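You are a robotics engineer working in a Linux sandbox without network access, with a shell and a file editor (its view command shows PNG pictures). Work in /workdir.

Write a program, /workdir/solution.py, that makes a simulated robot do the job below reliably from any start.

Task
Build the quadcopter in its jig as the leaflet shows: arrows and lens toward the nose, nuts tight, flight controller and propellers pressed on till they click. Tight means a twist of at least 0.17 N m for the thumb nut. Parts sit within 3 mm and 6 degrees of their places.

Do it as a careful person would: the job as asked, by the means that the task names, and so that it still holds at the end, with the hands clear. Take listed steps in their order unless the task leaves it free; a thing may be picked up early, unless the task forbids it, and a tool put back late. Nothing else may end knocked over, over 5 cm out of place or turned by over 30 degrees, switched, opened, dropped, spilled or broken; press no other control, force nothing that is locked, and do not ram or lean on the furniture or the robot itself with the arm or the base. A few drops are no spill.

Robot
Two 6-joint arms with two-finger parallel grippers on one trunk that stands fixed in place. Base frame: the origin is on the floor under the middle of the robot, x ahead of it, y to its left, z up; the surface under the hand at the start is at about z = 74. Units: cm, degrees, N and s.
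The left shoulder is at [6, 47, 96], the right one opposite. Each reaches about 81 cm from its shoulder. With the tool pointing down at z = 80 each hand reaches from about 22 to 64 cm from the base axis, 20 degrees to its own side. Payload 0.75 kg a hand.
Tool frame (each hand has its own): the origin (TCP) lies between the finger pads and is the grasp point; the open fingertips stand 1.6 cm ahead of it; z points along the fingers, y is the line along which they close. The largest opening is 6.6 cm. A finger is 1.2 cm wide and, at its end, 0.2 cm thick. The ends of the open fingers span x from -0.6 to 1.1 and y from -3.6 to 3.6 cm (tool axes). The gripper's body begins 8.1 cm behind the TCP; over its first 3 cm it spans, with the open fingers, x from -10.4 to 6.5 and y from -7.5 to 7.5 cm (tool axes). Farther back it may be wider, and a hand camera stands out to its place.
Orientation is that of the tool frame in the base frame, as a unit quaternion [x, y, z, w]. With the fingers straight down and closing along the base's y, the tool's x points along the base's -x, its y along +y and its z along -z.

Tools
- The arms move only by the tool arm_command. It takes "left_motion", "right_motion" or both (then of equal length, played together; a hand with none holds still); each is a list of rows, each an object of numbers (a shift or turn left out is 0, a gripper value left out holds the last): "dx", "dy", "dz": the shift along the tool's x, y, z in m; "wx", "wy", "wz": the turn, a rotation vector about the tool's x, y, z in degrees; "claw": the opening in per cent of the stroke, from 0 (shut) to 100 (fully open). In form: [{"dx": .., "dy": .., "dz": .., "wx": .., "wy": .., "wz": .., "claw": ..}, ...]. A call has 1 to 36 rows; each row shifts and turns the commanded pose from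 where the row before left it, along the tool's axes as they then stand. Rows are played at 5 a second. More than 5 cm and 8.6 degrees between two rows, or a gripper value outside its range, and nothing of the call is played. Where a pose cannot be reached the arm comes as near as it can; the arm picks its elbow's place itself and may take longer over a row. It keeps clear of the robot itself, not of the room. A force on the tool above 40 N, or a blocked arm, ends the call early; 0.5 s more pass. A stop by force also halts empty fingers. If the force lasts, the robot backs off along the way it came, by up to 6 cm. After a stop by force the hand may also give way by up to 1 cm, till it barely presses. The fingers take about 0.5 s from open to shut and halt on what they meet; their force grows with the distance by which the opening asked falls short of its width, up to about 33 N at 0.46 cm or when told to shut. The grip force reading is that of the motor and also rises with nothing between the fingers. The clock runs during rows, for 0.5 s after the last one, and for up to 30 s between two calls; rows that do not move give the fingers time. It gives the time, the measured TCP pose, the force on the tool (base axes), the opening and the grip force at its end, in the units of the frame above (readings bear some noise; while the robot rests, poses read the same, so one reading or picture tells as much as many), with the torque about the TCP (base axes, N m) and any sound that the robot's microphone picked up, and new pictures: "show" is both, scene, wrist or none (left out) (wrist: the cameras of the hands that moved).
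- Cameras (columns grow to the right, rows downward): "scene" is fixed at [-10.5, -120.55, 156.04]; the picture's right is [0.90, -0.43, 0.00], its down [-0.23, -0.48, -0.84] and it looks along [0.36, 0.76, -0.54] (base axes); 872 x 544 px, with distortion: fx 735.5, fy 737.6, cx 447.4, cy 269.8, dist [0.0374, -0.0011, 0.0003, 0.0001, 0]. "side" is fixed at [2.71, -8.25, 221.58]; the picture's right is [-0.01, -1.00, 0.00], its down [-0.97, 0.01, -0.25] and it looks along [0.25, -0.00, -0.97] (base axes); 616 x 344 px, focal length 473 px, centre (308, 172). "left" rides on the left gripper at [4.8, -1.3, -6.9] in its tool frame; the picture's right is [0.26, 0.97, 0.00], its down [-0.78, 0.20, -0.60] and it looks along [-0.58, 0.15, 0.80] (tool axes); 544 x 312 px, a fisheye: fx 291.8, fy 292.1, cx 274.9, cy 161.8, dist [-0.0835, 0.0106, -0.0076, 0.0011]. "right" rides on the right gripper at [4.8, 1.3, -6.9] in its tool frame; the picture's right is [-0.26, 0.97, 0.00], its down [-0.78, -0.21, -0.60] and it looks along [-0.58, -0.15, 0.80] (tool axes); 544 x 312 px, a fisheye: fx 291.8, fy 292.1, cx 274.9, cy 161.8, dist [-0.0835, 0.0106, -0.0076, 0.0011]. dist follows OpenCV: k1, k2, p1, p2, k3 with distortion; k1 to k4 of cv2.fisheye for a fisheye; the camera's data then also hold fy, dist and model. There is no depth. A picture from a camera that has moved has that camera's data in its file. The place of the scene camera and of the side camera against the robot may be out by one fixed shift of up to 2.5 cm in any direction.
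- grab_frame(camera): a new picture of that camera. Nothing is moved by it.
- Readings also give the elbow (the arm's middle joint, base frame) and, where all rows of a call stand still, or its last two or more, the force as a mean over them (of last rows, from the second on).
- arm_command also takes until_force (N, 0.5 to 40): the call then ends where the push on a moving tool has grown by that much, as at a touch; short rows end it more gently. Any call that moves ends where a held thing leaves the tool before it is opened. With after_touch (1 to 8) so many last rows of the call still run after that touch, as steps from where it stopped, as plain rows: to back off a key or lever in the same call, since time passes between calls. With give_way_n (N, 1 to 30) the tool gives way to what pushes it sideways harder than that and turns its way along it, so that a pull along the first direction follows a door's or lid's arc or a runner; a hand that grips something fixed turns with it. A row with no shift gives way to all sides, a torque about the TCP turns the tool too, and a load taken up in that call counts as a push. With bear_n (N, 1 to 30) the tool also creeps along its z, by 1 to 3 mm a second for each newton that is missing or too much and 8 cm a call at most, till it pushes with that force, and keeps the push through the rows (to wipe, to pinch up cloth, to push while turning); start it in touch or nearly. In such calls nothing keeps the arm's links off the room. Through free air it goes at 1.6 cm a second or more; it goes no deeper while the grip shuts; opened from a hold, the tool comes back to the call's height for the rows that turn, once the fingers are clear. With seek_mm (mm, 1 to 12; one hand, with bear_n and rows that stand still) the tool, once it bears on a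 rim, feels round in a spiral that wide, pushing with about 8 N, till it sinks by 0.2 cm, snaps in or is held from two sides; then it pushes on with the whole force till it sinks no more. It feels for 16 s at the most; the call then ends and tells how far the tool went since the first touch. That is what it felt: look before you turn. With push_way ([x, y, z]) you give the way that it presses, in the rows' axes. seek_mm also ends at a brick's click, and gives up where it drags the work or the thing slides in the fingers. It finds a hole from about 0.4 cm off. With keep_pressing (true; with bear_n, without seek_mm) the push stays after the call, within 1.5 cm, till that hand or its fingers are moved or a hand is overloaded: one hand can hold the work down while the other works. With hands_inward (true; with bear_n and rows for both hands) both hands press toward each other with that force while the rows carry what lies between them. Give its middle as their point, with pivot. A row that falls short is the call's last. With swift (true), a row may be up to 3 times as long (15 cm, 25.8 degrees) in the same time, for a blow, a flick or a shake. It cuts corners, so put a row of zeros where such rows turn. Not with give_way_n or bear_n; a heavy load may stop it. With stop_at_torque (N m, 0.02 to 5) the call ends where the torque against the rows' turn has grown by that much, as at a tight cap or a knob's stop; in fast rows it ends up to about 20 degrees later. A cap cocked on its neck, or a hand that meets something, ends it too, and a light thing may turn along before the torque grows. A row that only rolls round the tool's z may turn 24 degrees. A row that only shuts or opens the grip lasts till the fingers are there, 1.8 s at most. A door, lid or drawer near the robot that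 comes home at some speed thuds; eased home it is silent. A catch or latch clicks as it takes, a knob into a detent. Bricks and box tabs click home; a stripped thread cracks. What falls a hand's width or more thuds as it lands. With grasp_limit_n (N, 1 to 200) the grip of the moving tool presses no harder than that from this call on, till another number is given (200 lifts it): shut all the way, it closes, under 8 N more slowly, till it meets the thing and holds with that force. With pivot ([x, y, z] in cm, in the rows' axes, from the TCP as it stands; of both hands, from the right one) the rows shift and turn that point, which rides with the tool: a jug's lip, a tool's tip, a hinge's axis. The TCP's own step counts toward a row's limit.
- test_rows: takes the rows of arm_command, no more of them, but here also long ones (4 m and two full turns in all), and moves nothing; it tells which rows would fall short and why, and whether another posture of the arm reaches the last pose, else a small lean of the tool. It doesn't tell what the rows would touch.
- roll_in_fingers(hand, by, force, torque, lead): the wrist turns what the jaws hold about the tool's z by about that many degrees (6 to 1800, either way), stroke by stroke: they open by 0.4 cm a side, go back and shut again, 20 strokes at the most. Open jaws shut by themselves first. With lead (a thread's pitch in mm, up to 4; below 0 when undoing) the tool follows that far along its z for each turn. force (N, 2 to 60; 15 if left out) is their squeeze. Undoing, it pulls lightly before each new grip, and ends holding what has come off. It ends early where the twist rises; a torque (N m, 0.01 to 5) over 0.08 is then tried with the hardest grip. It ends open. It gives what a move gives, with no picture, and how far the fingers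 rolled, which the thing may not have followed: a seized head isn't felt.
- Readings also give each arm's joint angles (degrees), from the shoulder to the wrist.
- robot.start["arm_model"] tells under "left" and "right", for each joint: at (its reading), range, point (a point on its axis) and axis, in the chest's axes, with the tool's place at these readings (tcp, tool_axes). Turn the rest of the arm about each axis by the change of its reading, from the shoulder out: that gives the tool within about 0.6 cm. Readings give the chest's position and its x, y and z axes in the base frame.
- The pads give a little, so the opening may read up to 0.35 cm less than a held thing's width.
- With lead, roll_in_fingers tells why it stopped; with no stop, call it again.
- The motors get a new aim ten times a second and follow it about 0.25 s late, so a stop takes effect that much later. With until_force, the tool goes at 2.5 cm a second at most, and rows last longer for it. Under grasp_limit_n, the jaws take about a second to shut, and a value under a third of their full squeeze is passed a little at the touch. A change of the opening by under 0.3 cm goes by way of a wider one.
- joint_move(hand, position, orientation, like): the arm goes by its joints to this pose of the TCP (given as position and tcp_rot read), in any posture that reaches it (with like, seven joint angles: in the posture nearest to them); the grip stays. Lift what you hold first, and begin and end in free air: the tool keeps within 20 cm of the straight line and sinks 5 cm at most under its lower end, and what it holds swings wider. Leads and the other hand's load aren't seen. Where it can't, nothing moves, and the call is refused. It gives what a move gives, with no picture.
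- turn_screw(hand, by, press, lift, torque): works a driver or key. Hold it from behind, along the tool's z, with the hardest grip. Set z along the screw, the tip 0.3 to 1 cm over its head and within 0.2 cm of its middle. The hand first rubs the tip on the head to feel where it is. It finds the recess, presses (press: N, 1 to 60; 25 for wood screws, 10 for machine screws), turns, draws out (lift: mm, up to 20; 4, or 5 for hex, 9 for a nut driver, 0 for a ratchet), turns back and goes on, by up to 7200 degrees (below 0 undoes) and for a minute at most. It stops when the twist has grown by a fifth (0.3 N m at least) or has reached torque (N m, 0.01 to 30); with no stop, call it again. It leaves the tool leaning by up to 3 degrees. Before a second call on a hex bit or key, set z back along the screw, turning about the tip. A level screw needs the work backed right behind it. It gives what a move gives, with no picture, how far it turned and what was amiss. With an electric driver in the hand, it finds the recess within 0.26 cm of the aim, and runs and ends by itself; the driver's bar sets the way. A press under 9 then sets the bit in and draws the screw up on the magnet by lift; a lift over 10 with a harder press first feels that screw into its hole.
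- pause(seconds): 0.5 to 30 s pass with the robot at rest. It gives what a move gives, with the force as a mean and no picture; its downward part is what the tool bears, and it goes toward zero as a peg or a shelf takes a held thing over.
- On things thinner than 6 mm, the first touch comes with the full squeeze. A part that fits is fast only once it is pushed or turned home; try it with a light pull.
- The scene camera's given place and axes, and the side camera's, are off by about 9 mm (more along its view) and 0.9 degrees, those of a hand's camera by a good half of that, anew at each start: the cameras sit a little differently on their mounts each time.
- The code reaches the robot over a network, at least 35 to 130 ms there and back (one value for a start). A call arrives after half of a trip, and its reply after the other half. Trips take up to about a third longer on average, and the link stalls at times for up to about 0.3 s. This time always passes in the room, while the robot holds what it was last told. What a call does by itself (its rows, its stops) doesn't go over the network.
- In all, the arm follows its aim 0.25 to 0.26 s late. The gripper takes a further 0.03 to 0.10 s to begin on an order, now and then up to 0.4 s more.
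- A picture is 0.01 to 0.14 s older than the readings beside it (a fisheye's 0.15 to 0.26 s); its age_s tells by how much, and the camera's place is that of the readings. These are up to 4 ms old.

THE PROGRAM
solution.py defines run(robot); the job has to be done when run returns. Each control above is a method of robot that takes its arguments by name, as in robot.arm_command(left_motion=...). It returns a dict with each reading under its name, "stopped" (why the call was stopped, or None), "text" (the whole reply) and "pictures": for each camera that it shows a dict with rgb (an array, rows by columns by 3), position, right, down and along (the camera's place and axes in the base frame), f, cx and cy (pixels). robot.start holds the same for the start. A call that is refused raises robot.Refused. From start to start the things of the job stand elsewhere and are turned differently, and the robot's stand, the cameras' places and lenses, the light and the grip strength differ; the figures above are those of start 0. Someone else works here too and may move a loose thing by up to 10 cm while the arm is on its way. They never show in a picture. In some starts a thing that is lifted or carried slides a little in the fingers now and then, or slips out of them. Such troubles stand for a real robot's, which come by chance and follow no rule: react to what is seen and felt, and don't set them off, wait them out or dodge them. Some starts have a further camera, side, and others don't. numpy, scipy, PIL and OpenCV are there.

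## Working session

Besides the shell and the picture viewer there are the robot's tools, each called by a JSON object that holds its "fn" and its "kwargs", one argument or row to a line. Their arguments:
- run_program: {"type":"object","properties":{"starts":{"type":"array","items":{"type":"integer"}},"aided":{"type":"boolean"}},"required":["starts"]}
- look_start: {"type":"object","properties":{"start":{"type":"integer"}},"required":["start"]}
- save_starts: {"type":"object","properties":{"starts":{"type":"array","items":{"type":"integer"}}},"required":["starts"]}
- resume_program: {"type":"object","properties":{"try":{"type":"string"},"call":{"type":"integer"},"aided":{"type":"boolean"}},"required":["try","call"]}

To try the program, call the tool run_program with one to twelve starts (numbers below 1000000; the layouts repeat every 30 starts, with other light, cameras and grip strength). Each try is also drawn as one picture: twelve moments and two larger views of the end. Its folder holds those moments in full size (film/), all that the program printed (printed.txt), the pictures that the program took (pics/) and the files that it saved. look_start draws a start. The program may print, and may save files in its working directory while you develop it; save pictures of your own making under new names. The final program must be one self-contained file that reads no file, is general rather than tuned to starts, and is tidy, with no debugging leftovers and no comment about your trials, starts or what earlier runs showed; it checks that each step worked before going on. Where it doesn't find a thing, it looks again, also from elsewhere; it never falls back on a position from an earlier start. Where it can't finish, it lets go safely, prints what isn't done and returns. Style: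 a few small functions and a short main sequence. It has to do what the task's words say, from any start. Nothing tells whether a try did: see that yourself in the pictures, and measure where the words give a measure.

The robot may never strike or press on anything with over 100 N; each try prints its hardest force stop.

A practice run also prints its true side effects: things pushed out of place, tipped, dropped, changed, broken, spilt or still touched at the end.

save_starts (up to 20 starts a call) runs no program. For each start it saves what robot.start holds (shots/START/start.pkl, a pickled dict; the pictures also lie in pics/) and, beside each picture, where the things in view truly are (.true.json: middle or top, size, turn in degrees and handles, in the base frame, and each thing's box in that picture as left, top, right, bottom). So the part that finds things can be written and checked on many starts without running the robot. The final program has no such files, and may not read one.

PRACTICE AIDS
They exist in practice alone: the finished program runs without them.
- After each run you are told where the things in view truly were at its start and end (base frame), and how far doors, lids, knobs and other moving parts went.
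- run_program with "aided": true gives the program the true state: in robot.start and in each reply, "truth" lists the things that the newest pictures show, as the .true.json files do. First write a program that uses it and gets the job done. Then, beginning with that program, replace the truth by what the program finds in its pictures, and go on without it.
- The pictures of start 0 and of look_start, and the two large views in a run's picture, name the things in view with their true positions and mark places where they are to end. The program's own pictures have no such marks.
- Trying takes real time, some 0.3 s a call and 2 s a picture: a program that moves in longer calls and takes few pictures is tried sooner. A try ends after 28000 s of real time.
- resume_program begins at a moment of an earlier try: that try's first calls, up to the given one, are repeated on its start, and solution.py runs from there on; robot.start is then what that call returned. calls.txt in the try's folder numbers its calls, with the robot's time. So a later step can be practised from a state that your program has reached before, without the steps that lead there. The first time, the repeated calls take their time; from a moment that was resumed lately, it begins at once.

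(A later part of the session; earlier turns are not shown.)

```bash
cd /workdir && cat src/e_arm.py src/f_space.py
```

```text
# ---------------------------------------------------------------- the arms

SHOULDERS = {'left': np.array([6.0, 47, 96]), 'right': np.array([6.0, -47, 96])}
READING_SIGNS = {'left': np.array([-1, 1, 1, -1, 1, -1]), 'right': np.ones(6)}
LIMITS = np.array([[-110, -60, 30, -130, 10, -170], [110, 69, 160, 130, 120, 170]])
# An arm's errors: the joints' offsets, their give under weight and the camera's mount.
ERROR_DOUBT = np.r_[[4.0] * 6, 0, [0.3] * 4, 0, [0.5] * 6] + 1e-3
SAG = np.array([0, -1.42, -1.1, -1.0, -1.0, 0])
FRICTION, LOADED_FRICTION = np.array([0.27, 0.1, 0.15, 0.1, 0.12, 0.22]), np.array([0, 0.78, 0.45, 0, 0, 0])
OPEN = 6.6


def chain(side, q):
    """The tool's pose, and a point and the axis of each joint."""
    turret = rot('z', q[0])
    upper = turret @ rot('y', q[1])
    fore = upper @ rot('y', q[2] - 90)
    rolled = fore @ rot('x', q[3])
    hand = rolled @ rot('y', q[4])
    shoulder = SHOULDERS[side]
    elbow = shoulder + upper @ (6, 0, 30)
    wrist = elbow + 30 * fore[:, 0]
    return (pose(wrist + 20 * hand[:, 0], hand @ rot('x', q[5]) @ rot('y', 90)),
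            np.array([shoulder, shoulder, elbow, wrist, wrist, wrist]),
            np.array([turret[:, 2], turret[:, 1], turret[:, 1], fore[:, 0], rolled[:, 1], hand[:, 0]]))


def forward(side, q):
    return chain(side, q)[0]


def backward(side, T):
    """The joint angles for one pose of the tool or for many; nan beyond reach."""
    x, y, z = wrist = np.moveaxis(T[..., :3, 3] - 20 * T[..., :3, 2] - SHOULDERS[side], -1, 0)
    reach, upper, crank = norm(wrist, axis=0), np.hypot(6, 30), np.degrees(np.arctan2(6, 30))
    reach = np.where((reach > 5) & (reach < upper + 30), reach, np.nan)
    turn = np.degrees(np.arctan2(y, x))
    lean = np.degrees(np.arctan2(np.hypot(x, y), z) - np.arccos((upper ** 2 + reach ** 2 - 900) / (2 * upper * reach))) - crank
    bend = np.degrees(np.arccos((reach ** 2 - upper ** 2 - 900) / (60 * upper))) + crank
    M = np.moveaxis(rot('y', 90 - lean - bend) @ rot('z', -turn) @ T[..., :3, :3] @ rot('y', -90), (-2, -1), (0, 1))
    hand = np.degrees([np.arctan2(M[1, 0], -M[2, 0]), np.arccos(np.clip(M[0, 0], -1, 1)), np.arctan2(M[0, 1], M[0, 2])])
    return np.stack([turn, lean, bend, *hand], -1)


def jacobian(side, q, point):
    """How a point of the tool shifts and turns with each degree of each joint, in base axes."""
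    _, origins, axes = chain(side, q)
    return np.r_[np.radians(np.cross(axes, point - origins).T), axes.T]


def levers(side, q):
    """The lever that the hand's weight has on each joint; about 1 for the outstretched arm."""
    return -jacobian(side, q, move(forward(side, q), (0, 0, -10)))[2]


def true_joints(side, raw, errors):
    return raw + errors[:6] + errors[6:12] * levers(side, raw)


class Hand:
    """One arm. raw is what its motors read, aim what they were told and q where the joints truly are."""

    def __init__(self, robot, side):
        self.robot, self.side = robot, side
        self.errors, self.sightings, self.heading, self.gain = np.zeros(18), [], np.zeros(6), 1.0
        self.parked, self.load, self.held, self.width, self.sounds = False, None, None, 0, ''
        self.read(robot.start)
        self.aim = self.raw
        self.mount = inv(forward(side, self.raw)) @ View(robot.start['pictures'][side]).T

    def read(self, reply):
        side = self.side
        raw = np.delete(reply[f'{side}_joint angles'], 2) * READING_SIGNS[side]
        told, T = pose(reply[f'{side}_position'], Rotation.from_quat(reply[f'{side}_tcp_rot']).as_matrix()), forward(side, raw)
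        miss = np.r_[told[:3, 3] - T[:3, 3], to_vector(told @ inv(T))[3:]]
        weight = np.array([8, 8, 8, 1, 1, 1])
        J = jacobian(side, raw, T[:3, 3]) * weight[:, None]
        self.raw = raw + np.linalg.solve(J.T @ J + np.eye(6), J.T @ (miss * weight))
        self.opening, self.reply = reply[f'{side}_width'], reply
        self.sounds += str(reply.get('heard') or '')
        if reply.get('heard'): print('    HEARD', reply['heard'])  #D

    @property
    def q(self):
        return true_joints(self.side, self.raw, self.errors)

    @property
    def T(self):
        return self.pose(self.q)

    @property
    def clicked(self):
        return 'snap' in self.sounds or 'click' in self.sounds

    @property
    def camera(self):
        """The camera's pose in the tool's frame."""
        return self.mount @ from_vector(self.errors[12:])

    def pose(self, q):
        return forward(self.side, q)

    def camera_at(self, raw):
        return self.pose(true_joints(self.side, raw, self.errors)) @ self.camera

    def to_raw(self, q):
        return q - self.errors[:6] - self.errors[6:12] * levers(self.side, q - self.errors[:6])

    def margins(self, T):
        """How far each joint is from its limits with the tool at these poses."""
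        q = backward(self.side, T)
        low, high = LIMITS[0] + np.maximum(self.errors[:6], 0), LIMITS[1] + np.minimum(self.errors[:6], 0)
        return np.nan_to_num(np.minimum(q - low, high - q), nan=-1)

    def reach(self, T):
        return backward(self.side, T) if self.margins(T).min() > 0 else None

    def strain(self, T):
        """How awkward these poses of the tool are; inf beyond reach."""
        margins = self.margins(T)
        return np.where(margins.min(-1) > 0, 4 * (np.maximum(1 - margins / (10, 5, 12, 10, 20, 8), 0) ** 2).sum(-1), np.inf)

    def lead(self, q, heading):
        """How far the aim must lie ahead of joints that move this way, against weight and friction."""
        lever = levers(self.side, q)
        return SAG * lever + heading * (FRICTION + LOADED_FRICTION * abs(lever))

    def send(self, tool, **arguments):
        """Makes a call, and raises a mishap if it was cut short or the load has gone."""
        try:
            self.read(getattr(self.robot, tool)(**arguments))
            trouble = self.reply['stopped']
        except self.robot.Refused as refusal:
            trouble = str(refusal)
        if trouble:
            self.aim = self.raw + self.lead(self.q, 0)
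        if self.load and self.opening < self.width - 0.5:
            thing, self.load = self.load, None
            thing.T = self.T @ self.held
            raise Lost(thing, 'slipped out')
        if trouble:
            raise Mishap(trouble)

    def play(self, aims, opening=None, rest=0, **options):
        """Leads the motors through some aims, in rows as long as the robot allows."""
        poses, start, turn = [forward(self.side, self.aim)], self.aim, 20 if options.get('swift') else 8
        for aim in aims:
            length = to_vector(inv(poses[-1]) @ forward(self.side, aim))
            count = int(max(norm(length[:3]) / 4.5, norm(length[3:]) / turn, (abs(aim - start) / (8, 8, 8, 8, 8, turn)).max())) + 1
            while True:
                part = [forward(self.side, q) for q in np.linspace(start, aim, count + 1)]
                steps = np.array([to_vector(inv(a) @ b) for a, b in itertools.pairwise(part)])
                if norm(steps[:, :3], axis=1).max() < 4.9 and norm(steps[:, 3:], axis=1).max() < turn + 0.5:
                    break
                count += 1
            poses, start = poses + part[1:], aim
        poses += poses[-1:] * max(rest, len(poses) == 1)
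        steps = [to_vector(inv(a) @ b) / (100, 100, 100, 1, 1, 1) for a, b in itertools.pairwise(poses)]
        rows = [dict(zip(('dx', 'dy', 'dz', 'wx', 'wy', 'wz'), step.round(7).tolist())) for step in steps]
        if opening is not None:
            rows[0]['claw'] = float(np.clip(100 * opening / OPEN, 0, 100))
        self.aim = start
        for first in range(0, len(rows), 36):
            self.send('arm_command', **{f'{self.side}_motion': rows[first:first + 36]}, **options)

    def follow(self, path, **options):
        """Moves the true joints along a path."""
        aims, last = [], self.q
        for q in path:
            self.heading = np.where(abs(q - last) > 0.02, np.sign(q - last), self.heading)
            aims.append(self.to_raw(q) + self.lead(q, self.heading))
            last = q
        self.play(aims, **options)

    def line(self, goal, step=1.0, **options):
        """Moves the tool straight to a pose, by about one step a row."""
        start = self.T
        way = to_vector(inv(start) @ goal)
        count = int(max(norm(way[:3]), norm(way[3:]) / 4) / step) + 1
        path = backward(self.side, np.array([blend(start, goal, (k + 1) / count) for k in range(count)]))
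        self.follow(path[np.isfinite(path).all(1)], **options)

    def fingers(self, opening, **options):
        self.play([], opening=opening, rest=2, **options)

    def jump(self, aim):
        """Gives the motors an aim outright, which is more exact than rows that add up to it."""
        T, self.aim = forward(self.side, aim), aim
        self.send('joint_move', hand=self.side, position=T[:3, 3].tolist(),
                  orientation=Rotation.from_matrix(T[:3, :3]).as_quat().tolist(),
                  like=np.insert(aim * READING_SIGNS[self.side], 2, 0).tolist())

    def step(self, goal, steady=False):
        """A short exact move of the tool; when steady, the arm doesn't swing sideways."""
        q = backward(self.side, goal)
        if not np.isfinite(q).all():
            raise Mishap('a pose is out of reach')
        self.heading = np.sign(q - self.q) * (abs(q - self.q) > 0.03)
        self.heading[0] *= not steady
        self.jump(self.to_raw(q) + self.lead(q, self.heading))

    def close_in(self, goal, tolerance=0.13):
        """Comes down on a pose, and again with a better aim for as long as the tool ends off it."""
        bias = np.zeros(3)
        for _ in range(4):
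            self.step(pose((0, 0, 0.9) - bias) @ goal)
            self.step(pose(-bias) @ goal)
            miss = (self.T - goal)[:3, 3]
            print('    miss', (10 * miss).round(1))  #D
            if abs(miss).max() < tolerance:
                break
            bias = np.clip(bias + 0.6 * miss, -0.3, 0.3)

    def relax(self):
        """Takes back whatever push the arm has, without moving it."""
        self.jump(self.raw + self.lead(self.q, 0))

    def look(self):
        self.play([], rest=1, show='wrist')
        view = View(self.reply['pictures'][self.side], self.gain)
        view.T, view.hand, view.raw, self.gain = self.camera_at(self.raw), self, self.raw, view.gain
        view.hide(fingers_model(round(self.opening, 1)), inv(self.camera), 3 if self.errors.any() else 14)
        return view


# ---------------------------------------------------------------- keeping clear

@lru_cache(maxsize=64)
def surface(model, spacing):
    """Points spread over a model's faces."""
    points = []
    for solid in model.solids:
        for corners in solid.points[solid.faces]:
            n = int(norm(corners - np.roll(corners, 1, 0), axis=1).max() / spacing * 2) + 1
            points.append(np.array([(i, j, n - i - j) for i in range(n + 1) for j in range(n + 1 - i)]) @ corners / n)
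    points = np.concatenate(points)
    return points[np.unique(np.rint(points / spacing), axis=0, return_index=True)[1]]


GRIPPER = Model(box(-2.6, 3.1, -7.5, 7.5, -10.5, -7.8, 'black'), box(-10.5, -2, -3.1, 3.1, -14, -9.5, 'black'),
                box(-3.5, 3.5, -3.5, 3.5, -23, -10.5, 'black'),
                Solid([(x, y, z) for x, z in ((3, -7.6), (5.2, -6.2), (6.7, -7.5), (5.5, -9.5)) for y in (-2.6, 2.6)], 'black'))
BODY = surface(GRIPPER, 1.1)
FINGERS = np.r_[surface(Model(*fingers_model(0.02).solids[::2]), 0.35), surface(Model(*fingers_model(0.02).solids[1::2]), 0.7)]


def gripper_points(opening):
    return np.r_[FINGERS + np.sign(FINGERS[:, 1:2]) * (0, opening / 2, 0), BODY]


def clearance(points, bodies, enough=3.0, floor=TABLE):
    """The least distance of some points from the table and from some bodies."""
    least = min(enough, points[:, 2].min() - floor)
    for model, T in bodies:
        local = move(inv(T), points)
        local = local[((local > model.low - least) & (local < model.high + least)).all(1)] if least > 0 else local[:0]
        for solid, centre, radius in zip(model.solids, model.centres, model.radii) if len(local) else ():
            near = local[norm(local - centre, axis=1) < radius + least]
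            if len(near):
                least = min(least, (near @ solid.planes[:, :3].T + solid.planes[:, 3]).max(1).min())
    return least


def raised(hand, q, height):
    """The posture with the tool higher up and drawn in as far as that needs."""
    T = lifted(forward(hand.side, q), height)
    inward = unit((SHOULDERS[hand.side] - T[:3, 3]) * (1, 1, 0))
    postures = (backward(hand.side, pose(inward * way) @ T) for way in (0, height / 3, height))
    return next((p for p in postures if p[2] > min(q[2], 30) - 1 and p[4] > 5), q - (0, height, 0, 0, 0, 0))


def route(hand, goal, bodies, points):
    """Postures that lead to the goal with as much room as its two ends leave."""
    def room(q):
        return clearance(move(hand.pose(q), points), bodies)

    def worst(path):
        steps = [np.linspace(a, b, int(abs(b - a).max() / 2.5) + 3)[1:-1] for a, b in itertools.pairwise(path)]
        return min(room(q) - min(3.0, *(near + 0.2 * norm(q - end) for end, near in ends)) for q in np.concatenate(steps))

    ends, tried = [(q, room(q)) for q in (hand.q, goal)], []
    for up, down in ((0, 0), (4, 0), (0, 4), (4, 4), (8, 8), (14, 14), (22, 22)):
        path = [hand.q] + [raised(hand, q, height) for q, height in ((hand.q, up), (goal, down)) if height] + [goal]
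        tried.append((worst(path), path[1:]))
        if tried[-1][0] > -0.3:
            break
    return max(tried, key=lambda item: item[0])[1]


def viewpoints(hand, point, distances, leans=(0, 20, 40), swings=(0,), rolls=range(-180, 180, 30)):
    """Postures in which the camera sees a point past the fingers, with their distance and lean."""
    sight = inv(pose(hand.camera[:3, 3], rot('y', -22)))
    bearing = np.degrees(np.arctan2(*(np.asarray(point) - SHOULDERS[hand.side])[1::-1]))
    for distance, lean, swing, roll in itertools.product(distances, leans, swings, rolls):
        R = rot('z', bearing + swing) @ rot('y', 180 - lean) @ rot('z', roll)
        q = hand.reach(pose(point - distance * R[:, 2], R) @ sight)
        if q is not None:
            yield q, distance, lean
```

```bash
cd /workdir && cat src/g_survey.py src/h_parts.py
```

```text
# ---------------------------------------------------------------- learning the arms' errors and the table

UNEXPLORED = (Model(box(20, 95, -75, 75, 0, 7, 'table'),
                    Solid([(x, y, z) for x, z in ((60, 0), (70, 30), (95, 30), (95, 0)) for y in (-45, 45)], 'white')),
              flat(0, 0, TABLE))


class Kind:
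    """How things of one kind lie about: their rests, the point they stand on and the doubt in their pose."""

    def __init__(self, yaws, doubt=(0.3, 0.3, 0.15, 1, 1, 6), rests=(np.eye(4),), foot=(0, 0, 0), step=1):
        self.yaws, self.doubt, self.rests, self.foot, self.step = yaws, np.diag(np.square(doubt)), rests, foot, step


ANY_YAW, SQUARE = range(0, 360, 8), range(-16, 17, 2)
KINDS = dict(
    jig=Kind(SQUARE), leaflet=Kind(SQUARE, (0.5, 0.5, 0.1, 0.3, 2, 2), step=3), rack=Kind(SQUARE, step=2), rail=Kind(SQUARE, step=2),
    arm=Kind(range(0, 360, 4), (0.3, 0.3, 0.6, 6, 4, 3), [pose((0, 0, 0.6), rot('y', -4.5))], (MOTOR, 0, 0)),
    propeller=Kind(range(0, 180, 4), (0.3, 0.3, 0.15, 3, 4, 3), step=2),
    board=Kind(ANY_YAW), controller=Kind(ANY_YAW), camera=Kind(ANY_YAW, (0.3, 0.3, 0.15, 1, 1, 12)), plate=Kind(range(0, 90, 6)),
    spacer=Kind([0], (0.3, 0.3, 0.15, 1, 1, 0.01)), nut=Kind([0], (0.3, 0.3, 0.15, 1, 1, 0.01)))


class Thing:
    def __init__(self, name, T):
        self.name, self.model, self.T, self.source = name, MODELS[name], T, T
        self.kind = name.split()[-1]
        self.doubt, self.fixed, self.mounted = KINDS[self.kind].doubt, name in ('jig', 'leaflet', 'rack', 'rail'), name == 'jig'

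    @property
    def body(self):
        return self.model, self.T

    @property
    def middle(self):
        return move(self.T, (self.model.low + self.model.high) / 2)


class Bench:
    """The two hands and all that is known to be on the table."""

    def __init__(self, robot):
        self.hands = [Hand(robot, side) for side in ('left', 'right')]
        self.jig, self.things, self.filled, self.bare = None, [], [], np.zeros(CELLS, bool)
        self.lost, self.setbacks, self.random = [], 0, np.random.default_rng(0)

    def bodies(self, *without):
        return [thing.body for thing in self.things if thing not in without] or [UNEXPLORED]

    def go(self, hand, goal, opening=None):
        """Takes a hand to a posture, with the other one out of the way."""
        if goal is None:
            raise Mishap('a pose is out of reach')
        other = self.hands[hand is self.hands[0]]
        if not other.parked:
            self.park(other)
        self.travel(hand, goal, opening)

    def travel(self, hand, goal, opening=None):
        points = gripper_points(OPEN if opening is not None else hand.opening)
        if hand.load:
            points = np.r_[points, move(hand.held, surface(hand.load.model, 0.7))]
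        hand.follow(route(hand, goal, self.bodies(hand.load), points), opening=opening, swift=not hand.load)
        hand.jump(hand.aim)
        hand.parked = False

    def park(self, hand):
        self.travel(hand, np.array([35 if hand.side == 'left' else -35, -15, 110, 0, 70, 0.0]))
        hand.parked = True

    def clear_viewpoints(self, hand, point, *args, **options):
        points, bodies = gripper_points(OPEN), self.bodies()
        return [item for item in viewpoints(hand, point, *args, **options)
                if clearance(move(hand.pose(item[0]), points), bodies) > 2]

    def look_at(self, hand, point, distance):
        """A picture of a point from about this distance, as steep and as soon as can be had."""
        options = self.clear_viewpoints(hand, point, distance * np.array([1, 1.2, 1.5]), leans=(10, 25, 40, 50))
        if options:
            costs = [abs(q - hand.q).max() / 8 + far + lean / 2 + 20 * (abs(q - hand.q).max() < 10) for q, far, lean in options]
            self.go(hand, options[np.argmin(costs + self.random.uniform(0, 5, len(costs)))][0], OPEN)
            return hand.look()


def calibrate(bench):
    """Finds the errors of both arms, and the jig's place, that explain all sightings of the jig."""
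    def residuals(x):
        jig, found = inv(flat(x[0], x[1], TABLE, x[2])), []
        for hand, errors in zip(bench.hands, x[3:].reshape(2, -1) * ERROR_DOUBT):
            hand.errors = errors
            found += [weight @ to_vector(jig @ hand.camera_at(raw) @ seen) for raw, seen, weight in hand.sightings]
        return np.concatenate([x[3:], *found])

    start = np.r_[bench.jig.T[:2, 3], yaw_of(bench.jig.T), *(hand.errors / ERROR_DOUBT for hand in bench.hands)]
    x = least_squares(residuals, start, loss='soft_l1', f_scale=3, max_nfev=25, ftol=1e-4).x
    bench.jig.T = flat(x[0], x[1], TABLE, x[2])
    residuals(x)


def sight_jig(bench, hand, view):
    """Looks for the jig in a picture and, if it is there, notes how it lies to the camera."""
    def guesses():
        if bench.jig:
            yield bench.jig.T
        for _, T in Mosaic([view]).search(MODELS['jig'], np.eye(4), range(-12, 13, 4), np.ones(CELLS), 2, step=3):
            yield T

    for T in guesses():
        for reach, spread in ((36, 2.5), (14, 1.0), (6, 0.5)):
            fit = Fit(view, [(MODELS['jig'], T)], T, spread * np.array([1, 1, 1, 2, 2, 2]), reach=reach)
            T = fit.T
        if fit.score > 0.45 and fit.count > 150:
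            bench.jig = bench.jig or Thing('jig', T)
            doubt = 4 * fit.doubt + np.diag(np.array([0.03, 0.03, 0.03, 0.06, 0.06, 0.06]) ** 2)
            hand.sightings.append((view.raw, inv(view.T) @ T, np.linalg.cholesky(inv(doubt)).T))
            return True
    return False


def learn_arm(bench, hand):
    """Views the jig from many postures to learn where the hand truly is; gives the pictures."""
    views, way = [], np.sign(SHOULDERS[hand.side][1])
    for y in (0, -10, 10):
        middle = bench.jig.T[:3, 3] if bench.jig else np.array([48, 4 * way, TABLE])
        views.append(bench.look_at(hand, middle + (0, way * y, 0), 34))
        if views[-1] and sight_jig(bench, hand, views[-1]):
            break
    else:
        raise Unfinished('the jig was not found')
    calibrate(bench)
    options = bench.clear_viewpoints(hand, bench.jig.T[:3, 3], (22, 30, 42), (10, 30, 50), (-35, 0, 35), range(-150, 151, 60))
    postures, chosen = np.array([q for q, _, _ in options]), [hand.q]
    for _ in range(9):
        apart = norm((postures[:, None] - chosen) / (20, 15, 25, 30, 30, 130), axis=2).min(1)
        chosen.append(postures[apart.argmax()])
    for q in sorted(chosen[1:], key=lambda q: q[5] * np.sign(-hand.q[5] or 1)):
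        bench.go(hand, q, OPEN)
        views.append(hand.look())
        if sight_jig(bench, hand, views[-1]):
            calibrate(bench)
    if len(hand.sightings) < 5:
        raise Unfinished('the jig was not seen well enough')
    return [view for view in views if view]


# ---------------------------------------------------------------- finding the parts

FIXTURES = ['leaflet', 'rack', 'rail']
PARTS = (['orange arm', 'silver arm', 'orange propeller', 'white propeller'] * 2 + ['spacer', 'nut'] * 4
         + ['power board', 'flight controller', 'camera', 'top plate'])
VIEW_DOUBT = np.diag(np.array([0.15, 0.15, 0.1, 0.2, 0.2, 0.3]) ** 2)


def observe(thing, view, others, reach=10, least=0.35):
    """Corrects a thing's pose from a picture that shows it; gives the fit."""
    fit = Fit(view, [thing.body], thing.T, thing.doubt + VIEW_DOUBT, others, reach, spacing=2.0)
    if fit.score > least and fit.count > 20:
        thing.T, thing.doubt = fit.T, 3 * fit.doubt
    return fit


def confirm(thing, views, others):
    """Fits a thing to the pictures that show it best and tells how well they bear it out."""
    corners = move(thing.T, surface(thing.model, thing.model.radii.max() / 3))
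    corners = corners[corners[:, 2] < TABLE + 8]

    def worth(view):
        way = view.T[:3, 3] - corners.mean(0)
        return view.sees(view.pixels(corners)).mean() ** 2 * unit(way)[2] / norm(way)

    best = [view for view in sorted(views, key=worth)[-4:] if worth(view) > 0.003][::-1]
    scores = sorted(observe(thing, view, others).score for view in best)
    return np.mean(scores[-2:]) if scores else 0.0


def candidates(mosaic, name, allowed, count):
    """Places where the mosaic may show a thing of this name, as (score, thing)."""
    kind = KINDS[name.split()[-1]]
    for rest in kind.rests:
        for score, T in mosaic.search(MODELS[name], rest, kind.yaws, allowed, count, kind.step):
            yield score, Thing(name, lifted(T, min(mosaic.ground[cells_of(move(T, kind.foot))], 1.3)))


def identify(bench, mosaic, views, names, allowed, guesses=()):
    """Finds the things named in some pictures, by the mosaic or among some guesses, and adds them to the bench."""
    names, taken, found = list(names), np.zeros(CELLS, bool), []
    options = [item for name in dict.fromkeys(names)
               for item in candidates(mosaic, name, allowed & (mosaic.ground < 1.5), 2 * names.count(name) + 1)]
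    options += [(0.7, thing) for thing in guesses]
    ranked = [(score * confirm(thing, views, bench.bodies()) ** 2, thing) for score, thing in options]
    for merit, thing in sorted(ranked, key=lambda item: -item[0]):
        area = plan_of(*thing.body)[1] >= 0
        known = any(other.name == thing.name and norm(other.middle - thing.middle) < 1.2 for other in bench.things)
        covered = (taken | (mosaic.ground > 1.5) & (thing not in guesses))[area]
        thing.merit = merit,  #D
        if merit > 0.12 and thing.name in names and not known and covered.sum() < 0.3 * len(covered):
            taken |= area
            names.remove(thing.name)
            found.append(thing)
        elif merit > 0.05 and thing.name in names:  #D
            print('    rejected', thing.name, round(merit, 2), thing.middle.round(1))  #D
    print('   found', [(t.name, round(float(t.merit[0]), 2), t.middle.round(1).tolist()) for t in found], 'missing', names)  #D
    for thing in found:
        mosaic.explain(*thing.body)
    bench.things += found


def missing(bench, names):
    return list((Counter(names) - Counter(thing.name for thing in bench.things)).elements())


def scan(bench, area, views, enough):
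    """Adds pictures to some views till each place of an area has been seen well enough."""
    places = on_table(cell_centres()[::15, ::15][area[::15, ::15]])
    lack = np.full(len(places), float(enough)) - sum(sight(view, places)[1] for view in views)
    for hand in sorted(bench.hands, key=lambda hand: hand.parked):
        while len(todo := places[(lack > 0) & (places[:, 1] * np.sign(SHOULDERS[hand.side][1]) > -4)]):
            crowds = norm(todo[:, None] - todo, axis=2) < 12
            point = todo[crowds[(crowds.sum(1) - 0.4 * norm(todo - hand.T[:3, 3], axis=1)).argmax()]].mean(0)
            lack -= 0.4 * enough * (norm(places - point, axis=1) < max(8, norm(todo - point, axis=1).min() + 3))
            if view := bench.look_at(hand, point, 28):
                views.append(view)
                lack -= sight(view, places)[1]


def find(bench, views, area, guesses=()):
    """Looks in some pictures of an area for all that is missing."""
    mosaic = Mosaic(views)
    for thing in bench.things:
        mosaic.explain(*thing.body)
    if fixtures := missing(bench, FIXTURES):
        identify(bench, mosaic, views, fixtures, area)
    identify(bench, mosaic, views, missing(bench, PARTS), area, guesses)
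    bench.bare[area] = mosaic.bare()[area]


def survey(bench, views=()):
    """Scans all that the hands can reach and finds the loose parts anew; scans again if some are missing."""
    places = cell_centres()
    beyond = np.minimum(*(norm(places - shoulder[:2], axis=2) for shoulder in SHOULDERS.values())) - 75
    beyond, views = np.max([beyond, 25 - places[..., 0], abs(places[..., 1]) - 64], axis=0), list(views)
    for enough in (0.9, 2.2):
        scan(bench, beyond < 0, views, enough)
        bench.things = [thing for thing in bench.things if thing.fixed or thing.mounted] or [bench.jig]
        find(bench, views, beyond < 6)
        if not missing(bench, PARTS):
            break
```

```bash
cd /workdir && cat src/i_grips.py src/k_job.py
```

```text
# ---------------------------------------------------------------- choosing a grip

class Hold:
    """Where the fingers may take a part: between which heights, how wide it is there, and from which sides.

    Only a fine hold will do for mounting it.
    """

    def __init__(self, tip, top, width, azimuths, x=0.0, slides=(0,), leans=(0,), cost=0.0, fine=True):
        self.tip, self.top, self.width, self.x, self.cost, self.fine = tip, top, width, x, cost, fine
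        self.ways = list(itertools.product(azimuths, TILTS, leans, slides))

    def tool(self, azimuth, tilt, lean, slide):
        """The tool's pose in the part's frame."""
        R = rot('x', lean) @ rot('y', 180 - tilt)
        lowest = min((R @ (x, y, FINGERTIP))[2] for x in (-0.08, 0.88) for y in (-self.width / 2, self.width / 2))
        pad = R @ (PAD_MIDDLE, 0, FINGERTIP - (self.top - self.tip) / 2)
        return flat(self.x, 0, 0, azimuth) @ pose((slide - pad[0], -pad[1], self.tip - lowest), R)


FINGERTIP, PAD_MIDDLE = 1.65, 0.28
ALL_ROUND, ACROSS, LEANS = range(0, 360, 15), (0, 180), (9, -9, 16, -16, 23, -23)
TILTS = (0, 7, -7, 13, -13, 19, -19, 24, -24, 29, -29, 34, -34, 39, -39, 43, 46)
ON_TABLE = dict(arm=pose((0, 0, 0.3), rot('y', -6.75)))
HOLDS = dict(
    arm=[Hold(0.05, 0.5, 1.4, ACROSS, x=0.3), Hold(0.05, 0.5, 1.4, ACROSS, x=-1.1, cost=2),
         Hold(0.7, 2.27, 2.74, ALL_ROUND, x=MOTOR, fine=False)],
    board=[Hold(0.38, 1.15, 3.7, ACROSS, slides=(0, 0.9, -0.9)), Hold(0.38, 1.15, 3.7, (90, 270), cost=2)],
    controller=[Hold(0.25, 1.2, 3.6, (0, 90, 180, 270), slides=(0, 0.8, -0.8))],
    camera=[Hold(1.45, 2.8, 2.4, ACROSS), Hold(1.2, 2.8, 2.4, ACROSS, leans=LEANS, cost=3, fine=False)],
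    spacer=[Hold(1.4, 2.6, 1.28, ALL_ROUND)],
    plate=[Hold(0.38, 1.17, 2.48, ALL_ROUND)],
    nut=[Hold(0.42, 1.6, 2.16, ALL_ROUND)],
    propeller=[Hold(0.25, 1.33, 1.58, ACROSS), Hold(0.88, 1.33, 1.58, ACROSS, cost=4, fine=False),
               Hold(0.25, 1.33, 1.58, ACROSS, leans=LEANS, cost=3, fine=False)])


class Grip:
    """A hand's hold on a part; tool is the tool's pose in the part's frame."""

    def __init__(self, hand, tool, width, cost=0.0, fine=False):
        self.hand, self.tool, self.width, self.cost, self.fine = hand, tool, width, cost, fine


def grips_of(bench, kind):
    """All grips on a kind of part. After a setback chance has a say in their cost, so that another one is tried."""
    return [Grip(hand, hold.tool(azimuth, tilt, lean, slide), hold.width,
                 hold.cost + abs(tilt) / 6 + abs(lean) / 3 + abs(slide) + bench.random.uniform(0, 3 * bench.setbacks), hold.fine)
            for hand in bench.hands for hold in HOLDS[kind] for azimuth, tilt, lean, slide in hold.ways]


def finger_room(tool, width, bodies):
    """The room beside a part of this width for each finger; 0 where the hand doesn't fit."""
    if clearance(move(tool, BODY), bodies, 1.0) < 0.9:
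        return 0.0
    for gap in (1.0, 0.7, 0.45, 0.25):
        points = [move(lifted(tool, 0.15 + up), gripper_points(width + 2 * way)[:len(FINGERS)] + (shift, 0, 0))
                  for up, way, shift in ((0, gap, gap / 3), (0, gap, -gap / 3), (0, 0, 0), (1, gap, 0))]
        if clearance(np.concatenate(points), bodies, 0.3) > 0.02:
            return gap
    return 0.0


class Holding:
    """What each grip costs with a part at each of some poses, given as (cost, pose), and lifted off them."""

    def __init__(self, grips, places, lift, bodies, usable=True):
        self.grips, self.poses, self.bodies = grips, np.array([T for _, T in places]), bodies
        self.costs, self.checked, self.rooms = np.full((len(places), len(grips)), np.inf), set(), {}
        for hand in {grip.hand for grip in grips}:
            own = np.flatnonzero(np.array([grip.hand is hand for grip in grips]) & usable)
            for batch in np.array_split(own, len(own) * len(places) // 30000 + 1) if len(own) else ():
                tools = self.poses[:, None] @ np.array([grips[k].tool for k in batch])
                self.costs[:, batch] = np.maximum(hand.strain(tools), hand.strain(lifted(tools, lift)))
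        self.costs += np.array([cost for cost, _ in places])[:, None] + [grip.cost / 2 for grip in grips]

    @property
    def least(self):
        return self.costs.min(0)

    def final(self, k, place=None):
        """Whether a grip's cost allows for the room around the part yet; from now on it does."""
        place = self.costs[:, k].argmin() if place is None else place
        if (place, k) in self.checked:
            return True
        tool, width = self.poses[place] @ self.grips[k].tool, self.grips[k].width
        key = width, (tool + 1e-6).round(2).tobytes()
        if key not in self.rooms:
            self.rooms[key] = finger_room(tool, width, self.bodies)
        self.costs[place, k] += 3 * (1 - self.rooms[key]) ** 2 if self.rooms[key] else np.inf
        self.checked.add((place, k))
        return False


def plan_direct(sources, targets):
    """The cheapest way from one of the sources to one of the targets: cost, both their numbers, grip and goal."""
    while True:
        starts, ends = (np.array([holding.least for holding in holdings]) for holdings in (sources, targets))
        totals = starts.min(0) + ends.min(0)
        k = totals.argmin()
        i, j = starts[:, k].argmin(), ends[:, k].argmin()
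        if totals[k] == np.inf or (sources[i].final(k) and targets[j].final(k)):
            return totals[k], i, j, sources[i].grips[k], targets[j].poses[targets[j].costs[:, k].argmin()]


def plan_relay(source, target, spots):
    """The cheapest spot to set a part down on for a new grip: cost, the first grip and that spot."""
    legs = []
    for end in (source, target):
        usable = np.flatnonzero(end.least < np.inf)
        if not len(usable) or not spots:
            return np.inf, None, None
        legs.append((end, usable, Holding([end.grips[k] for k in usable], spots, 4, source.bodies)))
    while True:
        costs = [middle.costs + end.least[usable] for end, usable, middle in legs]
        totals = costs[0].min(1) + costs[1].min(1)
        spot = totals.argmin()
        chosen = [cost[spot].argmin() for cost in costs]
        if totals[spot] == np.inf or all(end.final(usable[k]) and middle.final(k, spot) for (end, usable, middle), k in zip(legs, chosen)):
            return totals[spot], legs[0][2].grips[chosen[0]], spots[spot][1]


def free_spots(bench, thing):
    """Poses on the bare table or the jig's board with room for a part, as (cost, pose)."""
    ground = np.max([plan_of(*body)[0] for body in bench.bodies(thing)], axis=0)
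    inside = cv2.erode(bench.bare.astype(np.uint8), np.ones((9, 9))) > 0
    rest, spots = ON_TABLE.get(thing.kind, np.eye(4)), []
    outline = move(rest, surface(thing.model, 0.6))
    for level in (0, BOARD):
        room = cv2.distanceTransform((inside & (abs(ground - level) < 0.02)).astype(np.uint8), cv2.DIST_L2, 3) * CELL
        places = cell_centres()[::10, ::10][room[::10, ::10] > 1.2]
        places = places[norm(places - bench.jig.T[:2, 3], axis=1) < 38]
        for yaw in range(0, 360, 15) if len(KINDS[thing.kind].yaws) > 1 else [0]:
            least = room[cells_of(places[:, None] + (outline @ rot('z', yaw).T)[:, :2])].min(1)
            spots += [(0.3 * max(3 - near, 0) ** 2 + level + norm(place - bench.jig.T[:2, 3]) / 40,
                       flat(*place, TABLE + level, yaw) @ rest) for place, near in zip(places, least) if near > 0.7]
    return spots


# ---------------------------------------------------------------- the places of the parts

class Seat:
    """A part's place in the jig. The part meets its guide at entry above that, and slides travel down it."""

    def __init__(self, name, x, y, z, yaw=0, entry=None, travel=None, turns=(0,), carrier=None):
        self.name, self.T, self.turns, self.carrier = name, flat(x, y, z, yaw), turns, carrier
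        self.entry = entry or POST_TOP - z
        self.travel = travel or self.entry

    def goals(self, jig):
        unlike_leaflet = 9 if 'propeller' in self.name else 0
        return [(unlike_leaflet * (turn % 180 > 0), jig @ self.T @ flat(0, 0, 0, turn)) for turn in self.turns]


# In the leaflet's order. A part that sits on a carrier clicks onto it.
STEPS = [
    [Seat('silver arm' if a == b else 'orange arm', POST * a, POST * b, DECK, np.degrees(np.arctan2(b, a))) for a, b in CORNERS],
    [Seat('power board', 0, 0, DECK + 0.5)],
    [Seat('flight controller', 0, 0, DECK + 1.65, entry=0.4, carrier='board')],
    [Seat('camera', -5.215, 0, DECK, entry=1.0)],
    [Seat('spacer', POST * a, POST * b, DECK + 0.75, turns=ALL_ROUND) for a, b in CORNERS],
    [Seat('top plate', 0, 0, DECK + 3.35, turns=(0, 90, 180, 270))],
    [Seat('nut', POST * a, POST * b, DECK + 3.6, travel=0.24, turns=ALL_ROUND) for a, b in CORNERS],
    [Seat('white propeller' if a == b else 'orange propeller', 9 * a, 9 * b, DECK + 2.48, -45 * a * b, entry=1.05, travel=0.95,
          turns=ALL_ROUND, carrier='arm') for a, b in CORNERS]]
SEATS = [seat for step in STEPS for seat in step]


# ---------------------------------------------------------------- the job

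def loose(bench, name=None):
    return [thing for thing in bench.things if not (thing.fixed or thing.mounted) and name in (None, thing.name)]


def taking(bench, grips, thing):
    return Holding(grips, [(0, thing.T)], 3, bench.bodies(thing))


def seating(bench, grips, seat):
    return Holding(grips, seat.goals(bench.jig.T), seat.entry + 1.5, bench.bodies(*loose(bench)), [grip.fine for grip in grips])


def relay(bench, things, seat):
    """Moves one of some parts to a free spot from which it can go straight to a seat."""
    grips = grips_of(bench, things[0].kind)
    target = seating(bench, grips, seat)
    plans = [(*plan_relay(taking(bench, grips, thing), target, free_spots(bench, thing)), thing) for thing in things]
    cost, grip, spot, thing = min(plans, key=lambda plan: plan[0])
    if cost == np.inf:
        raise Mishap(f'no way was found to bring a {thing.name} to its place')
    print('  relay', thing.name, thing.T[:2, 3].round(1), round(cost, 1), grip.hand.side, round(tilt_of(grip.tool)), to_vector(spot).round(1))  #D
    pick(bench, thing, grip)
    set_down(bench, grip.hand, spot)


def in_the_way(bench, thing, grip, goal):
    """The loose parts that a part, or the hand on it, would meet at its goal."""
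    points = np.r_[move(goal, surface(thing.model, 0.7)), move(goal @ grip.tool, gripper_points(grip.width + 1))]
    return [other for other in loose(bench) if other is not thing and clearance(points, [other.body], 1, 0) < 0.5]


def advance(bench, seats):
    """Makes the next move toward filling some seats."""
    for nut, seat in itertools.product(loose(bench, 'nut'), seats):
        if seat.name == 'nut' and norm((nut.T - lifted(bench.jig.T @ seat.T, THREAD / 2))[:3, 3]) < 0.6:
            return screw_down(bench, nut, seat, bench.jig.T @ seat.T)
    grips, plans = grips_of(bench, seats[0].name.split()[-1]), []
    for name in dict.fromkeys(seat.name for seat in seats if loose(bench, seat.name)):
        things, own = loose(bench, name), [seat for seat in seats if seat.name == name]
        cost, i, j, grip, goal = plan_direct([taking(bench, grips, thing) for thing in things],
                                             [seating(bench, grips, seat) for seat in own])
        plans.append((cost, things[i], own[j], grip, goal))
    if not plans:
        raise Mishap(f'no {seats[0].name} is to be seen')
    cost, thing, seat, grip, goal = min(plans, key=lambda plan: plan[0])
    if cost == np.inf:
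        return relay(bench, loose(bench, seat.name), seat)
    for other in in_the_way(bench, thing, grip, goal):
        return relay(bench, [other], next(place for place in SEATS if place.name == other.name))
    print('  mount', thing.name, thing.T[:2, 3].round(1), round(cost, 1), grip.hand.side, round(tilt_of(grip.tool)), to_vector(inv(bench.jig.T) @ goal).round(1))  #D
    pick(bench, thing, grip)
    mount(bench, grip.hand, seat, goal)


def put_aside(bench, hand):
    """Sets the load down on the handiest free spot, or else where it came from."""
    thing = hand.load
    draw_up(bench, hand)
    spots = Holding([Grip(hand, inv(hand.held), hand.width)], [*free_spots(bench, thing), (20, thing.source)], 4, bench.bodies(thing))
    while not spots.final(0):
        pass
    set_down(bench, hand, spots.poses[spots.costs.argmin() if spots.least < np.inf else -1])


def free_hands(bench):
    """Leaves both hands empty and above the work."""
    for hand in bench.hands:
        if hand.load:
            put_aside(bench, hand)
        elif hand.T[2, 3] < TABLE + 11:
            hand.relax()
            hand.fingers(hand.opening + 0.7)
            hand.line(lifted(hand.T, 5))


def find_again(bench, thing):
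    """Looks for a lost part round its last place and on the open seats."""
    away = norm(cell_centres() - thing.middle[:2], axis=2)
    views, thing.doubt = [], np.diag(np.square([0.4, 0.4, 0.4, 5, 5, 6]))
    guesses = [Thing(thing.name, lifted(bench.jig.T @ seat.T, THREAD / 2))
               for k, seat in enumerate(SEATS) if seat.name == thing.name and k not in bench.filled]
    scan(bench, (away < 11) & (cell_centres()[..., 0] > 24), views, 1.8)
    find(bench, views, away < 17, [thing, *guesses])


def recover(bench, seats):
    """Gets ready to go on after a mishap."""
    free_hands(bench)
    while bench.lost:
        find_again(bench, bench.lost.pop())
    if bench.setbacks % 4 == 0 or any(name == seat.name for name in missing(bench, PARTS) for seat in seats):
        survey(bench)


def fill(bench, step):
    """Fills the seats of one step of the leaflet, and gets over mishaps on the way."""
    troubled = False
    while seats := [seat for seat in step if SEATS.index(seat) not in bench.filled]:
        try:
            if troubled:
                recover(bench, seats)
            troubled = False
            checkpoint(bench, f'ready {len(bench.filled)}')  #D
            advance(bench, seats)
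        except Mishap as mishap:
            print('Trying again:', mishap)
            if isinstance(mishap, Lost) and not mishap.thing.mounted:
                bench.things.remove(mishap.thing)
                bench.lost.append(mishap.thing)
            troubled, bench.setbacks = True, bench.setbacks + 1
            checkpoint(bench, f'MISHAP {mishap}')  #D
            if bench.setbacks > 9:
                raise Unfinished(mishap) from mishap


def withdraw(bench):
    for _ in range(3):
        try:
            free_hands(bench)
            for hand in sorted(bench.hands, key=lambda hand: hand.parked):
                bench.park(hand)
            return
        except Mishap as mishap:
            print('Trying again:', mishap)


def run(robot):
    bench = Bench(robot)
    try:
        survey(bench, [view for hand in bench.hands for view in learn_arm(bench, hand)])
        for step in STEPS:
            fill(bench, step)
    except (Unfinished, Mishap) as trouble:
        print(f'Stopped, as {trouble}. Not mounted:', ', '.join(seat.name for k, seat in enumerate(SEATS) if k not in bench.filled))
    withdraw(bench)
```

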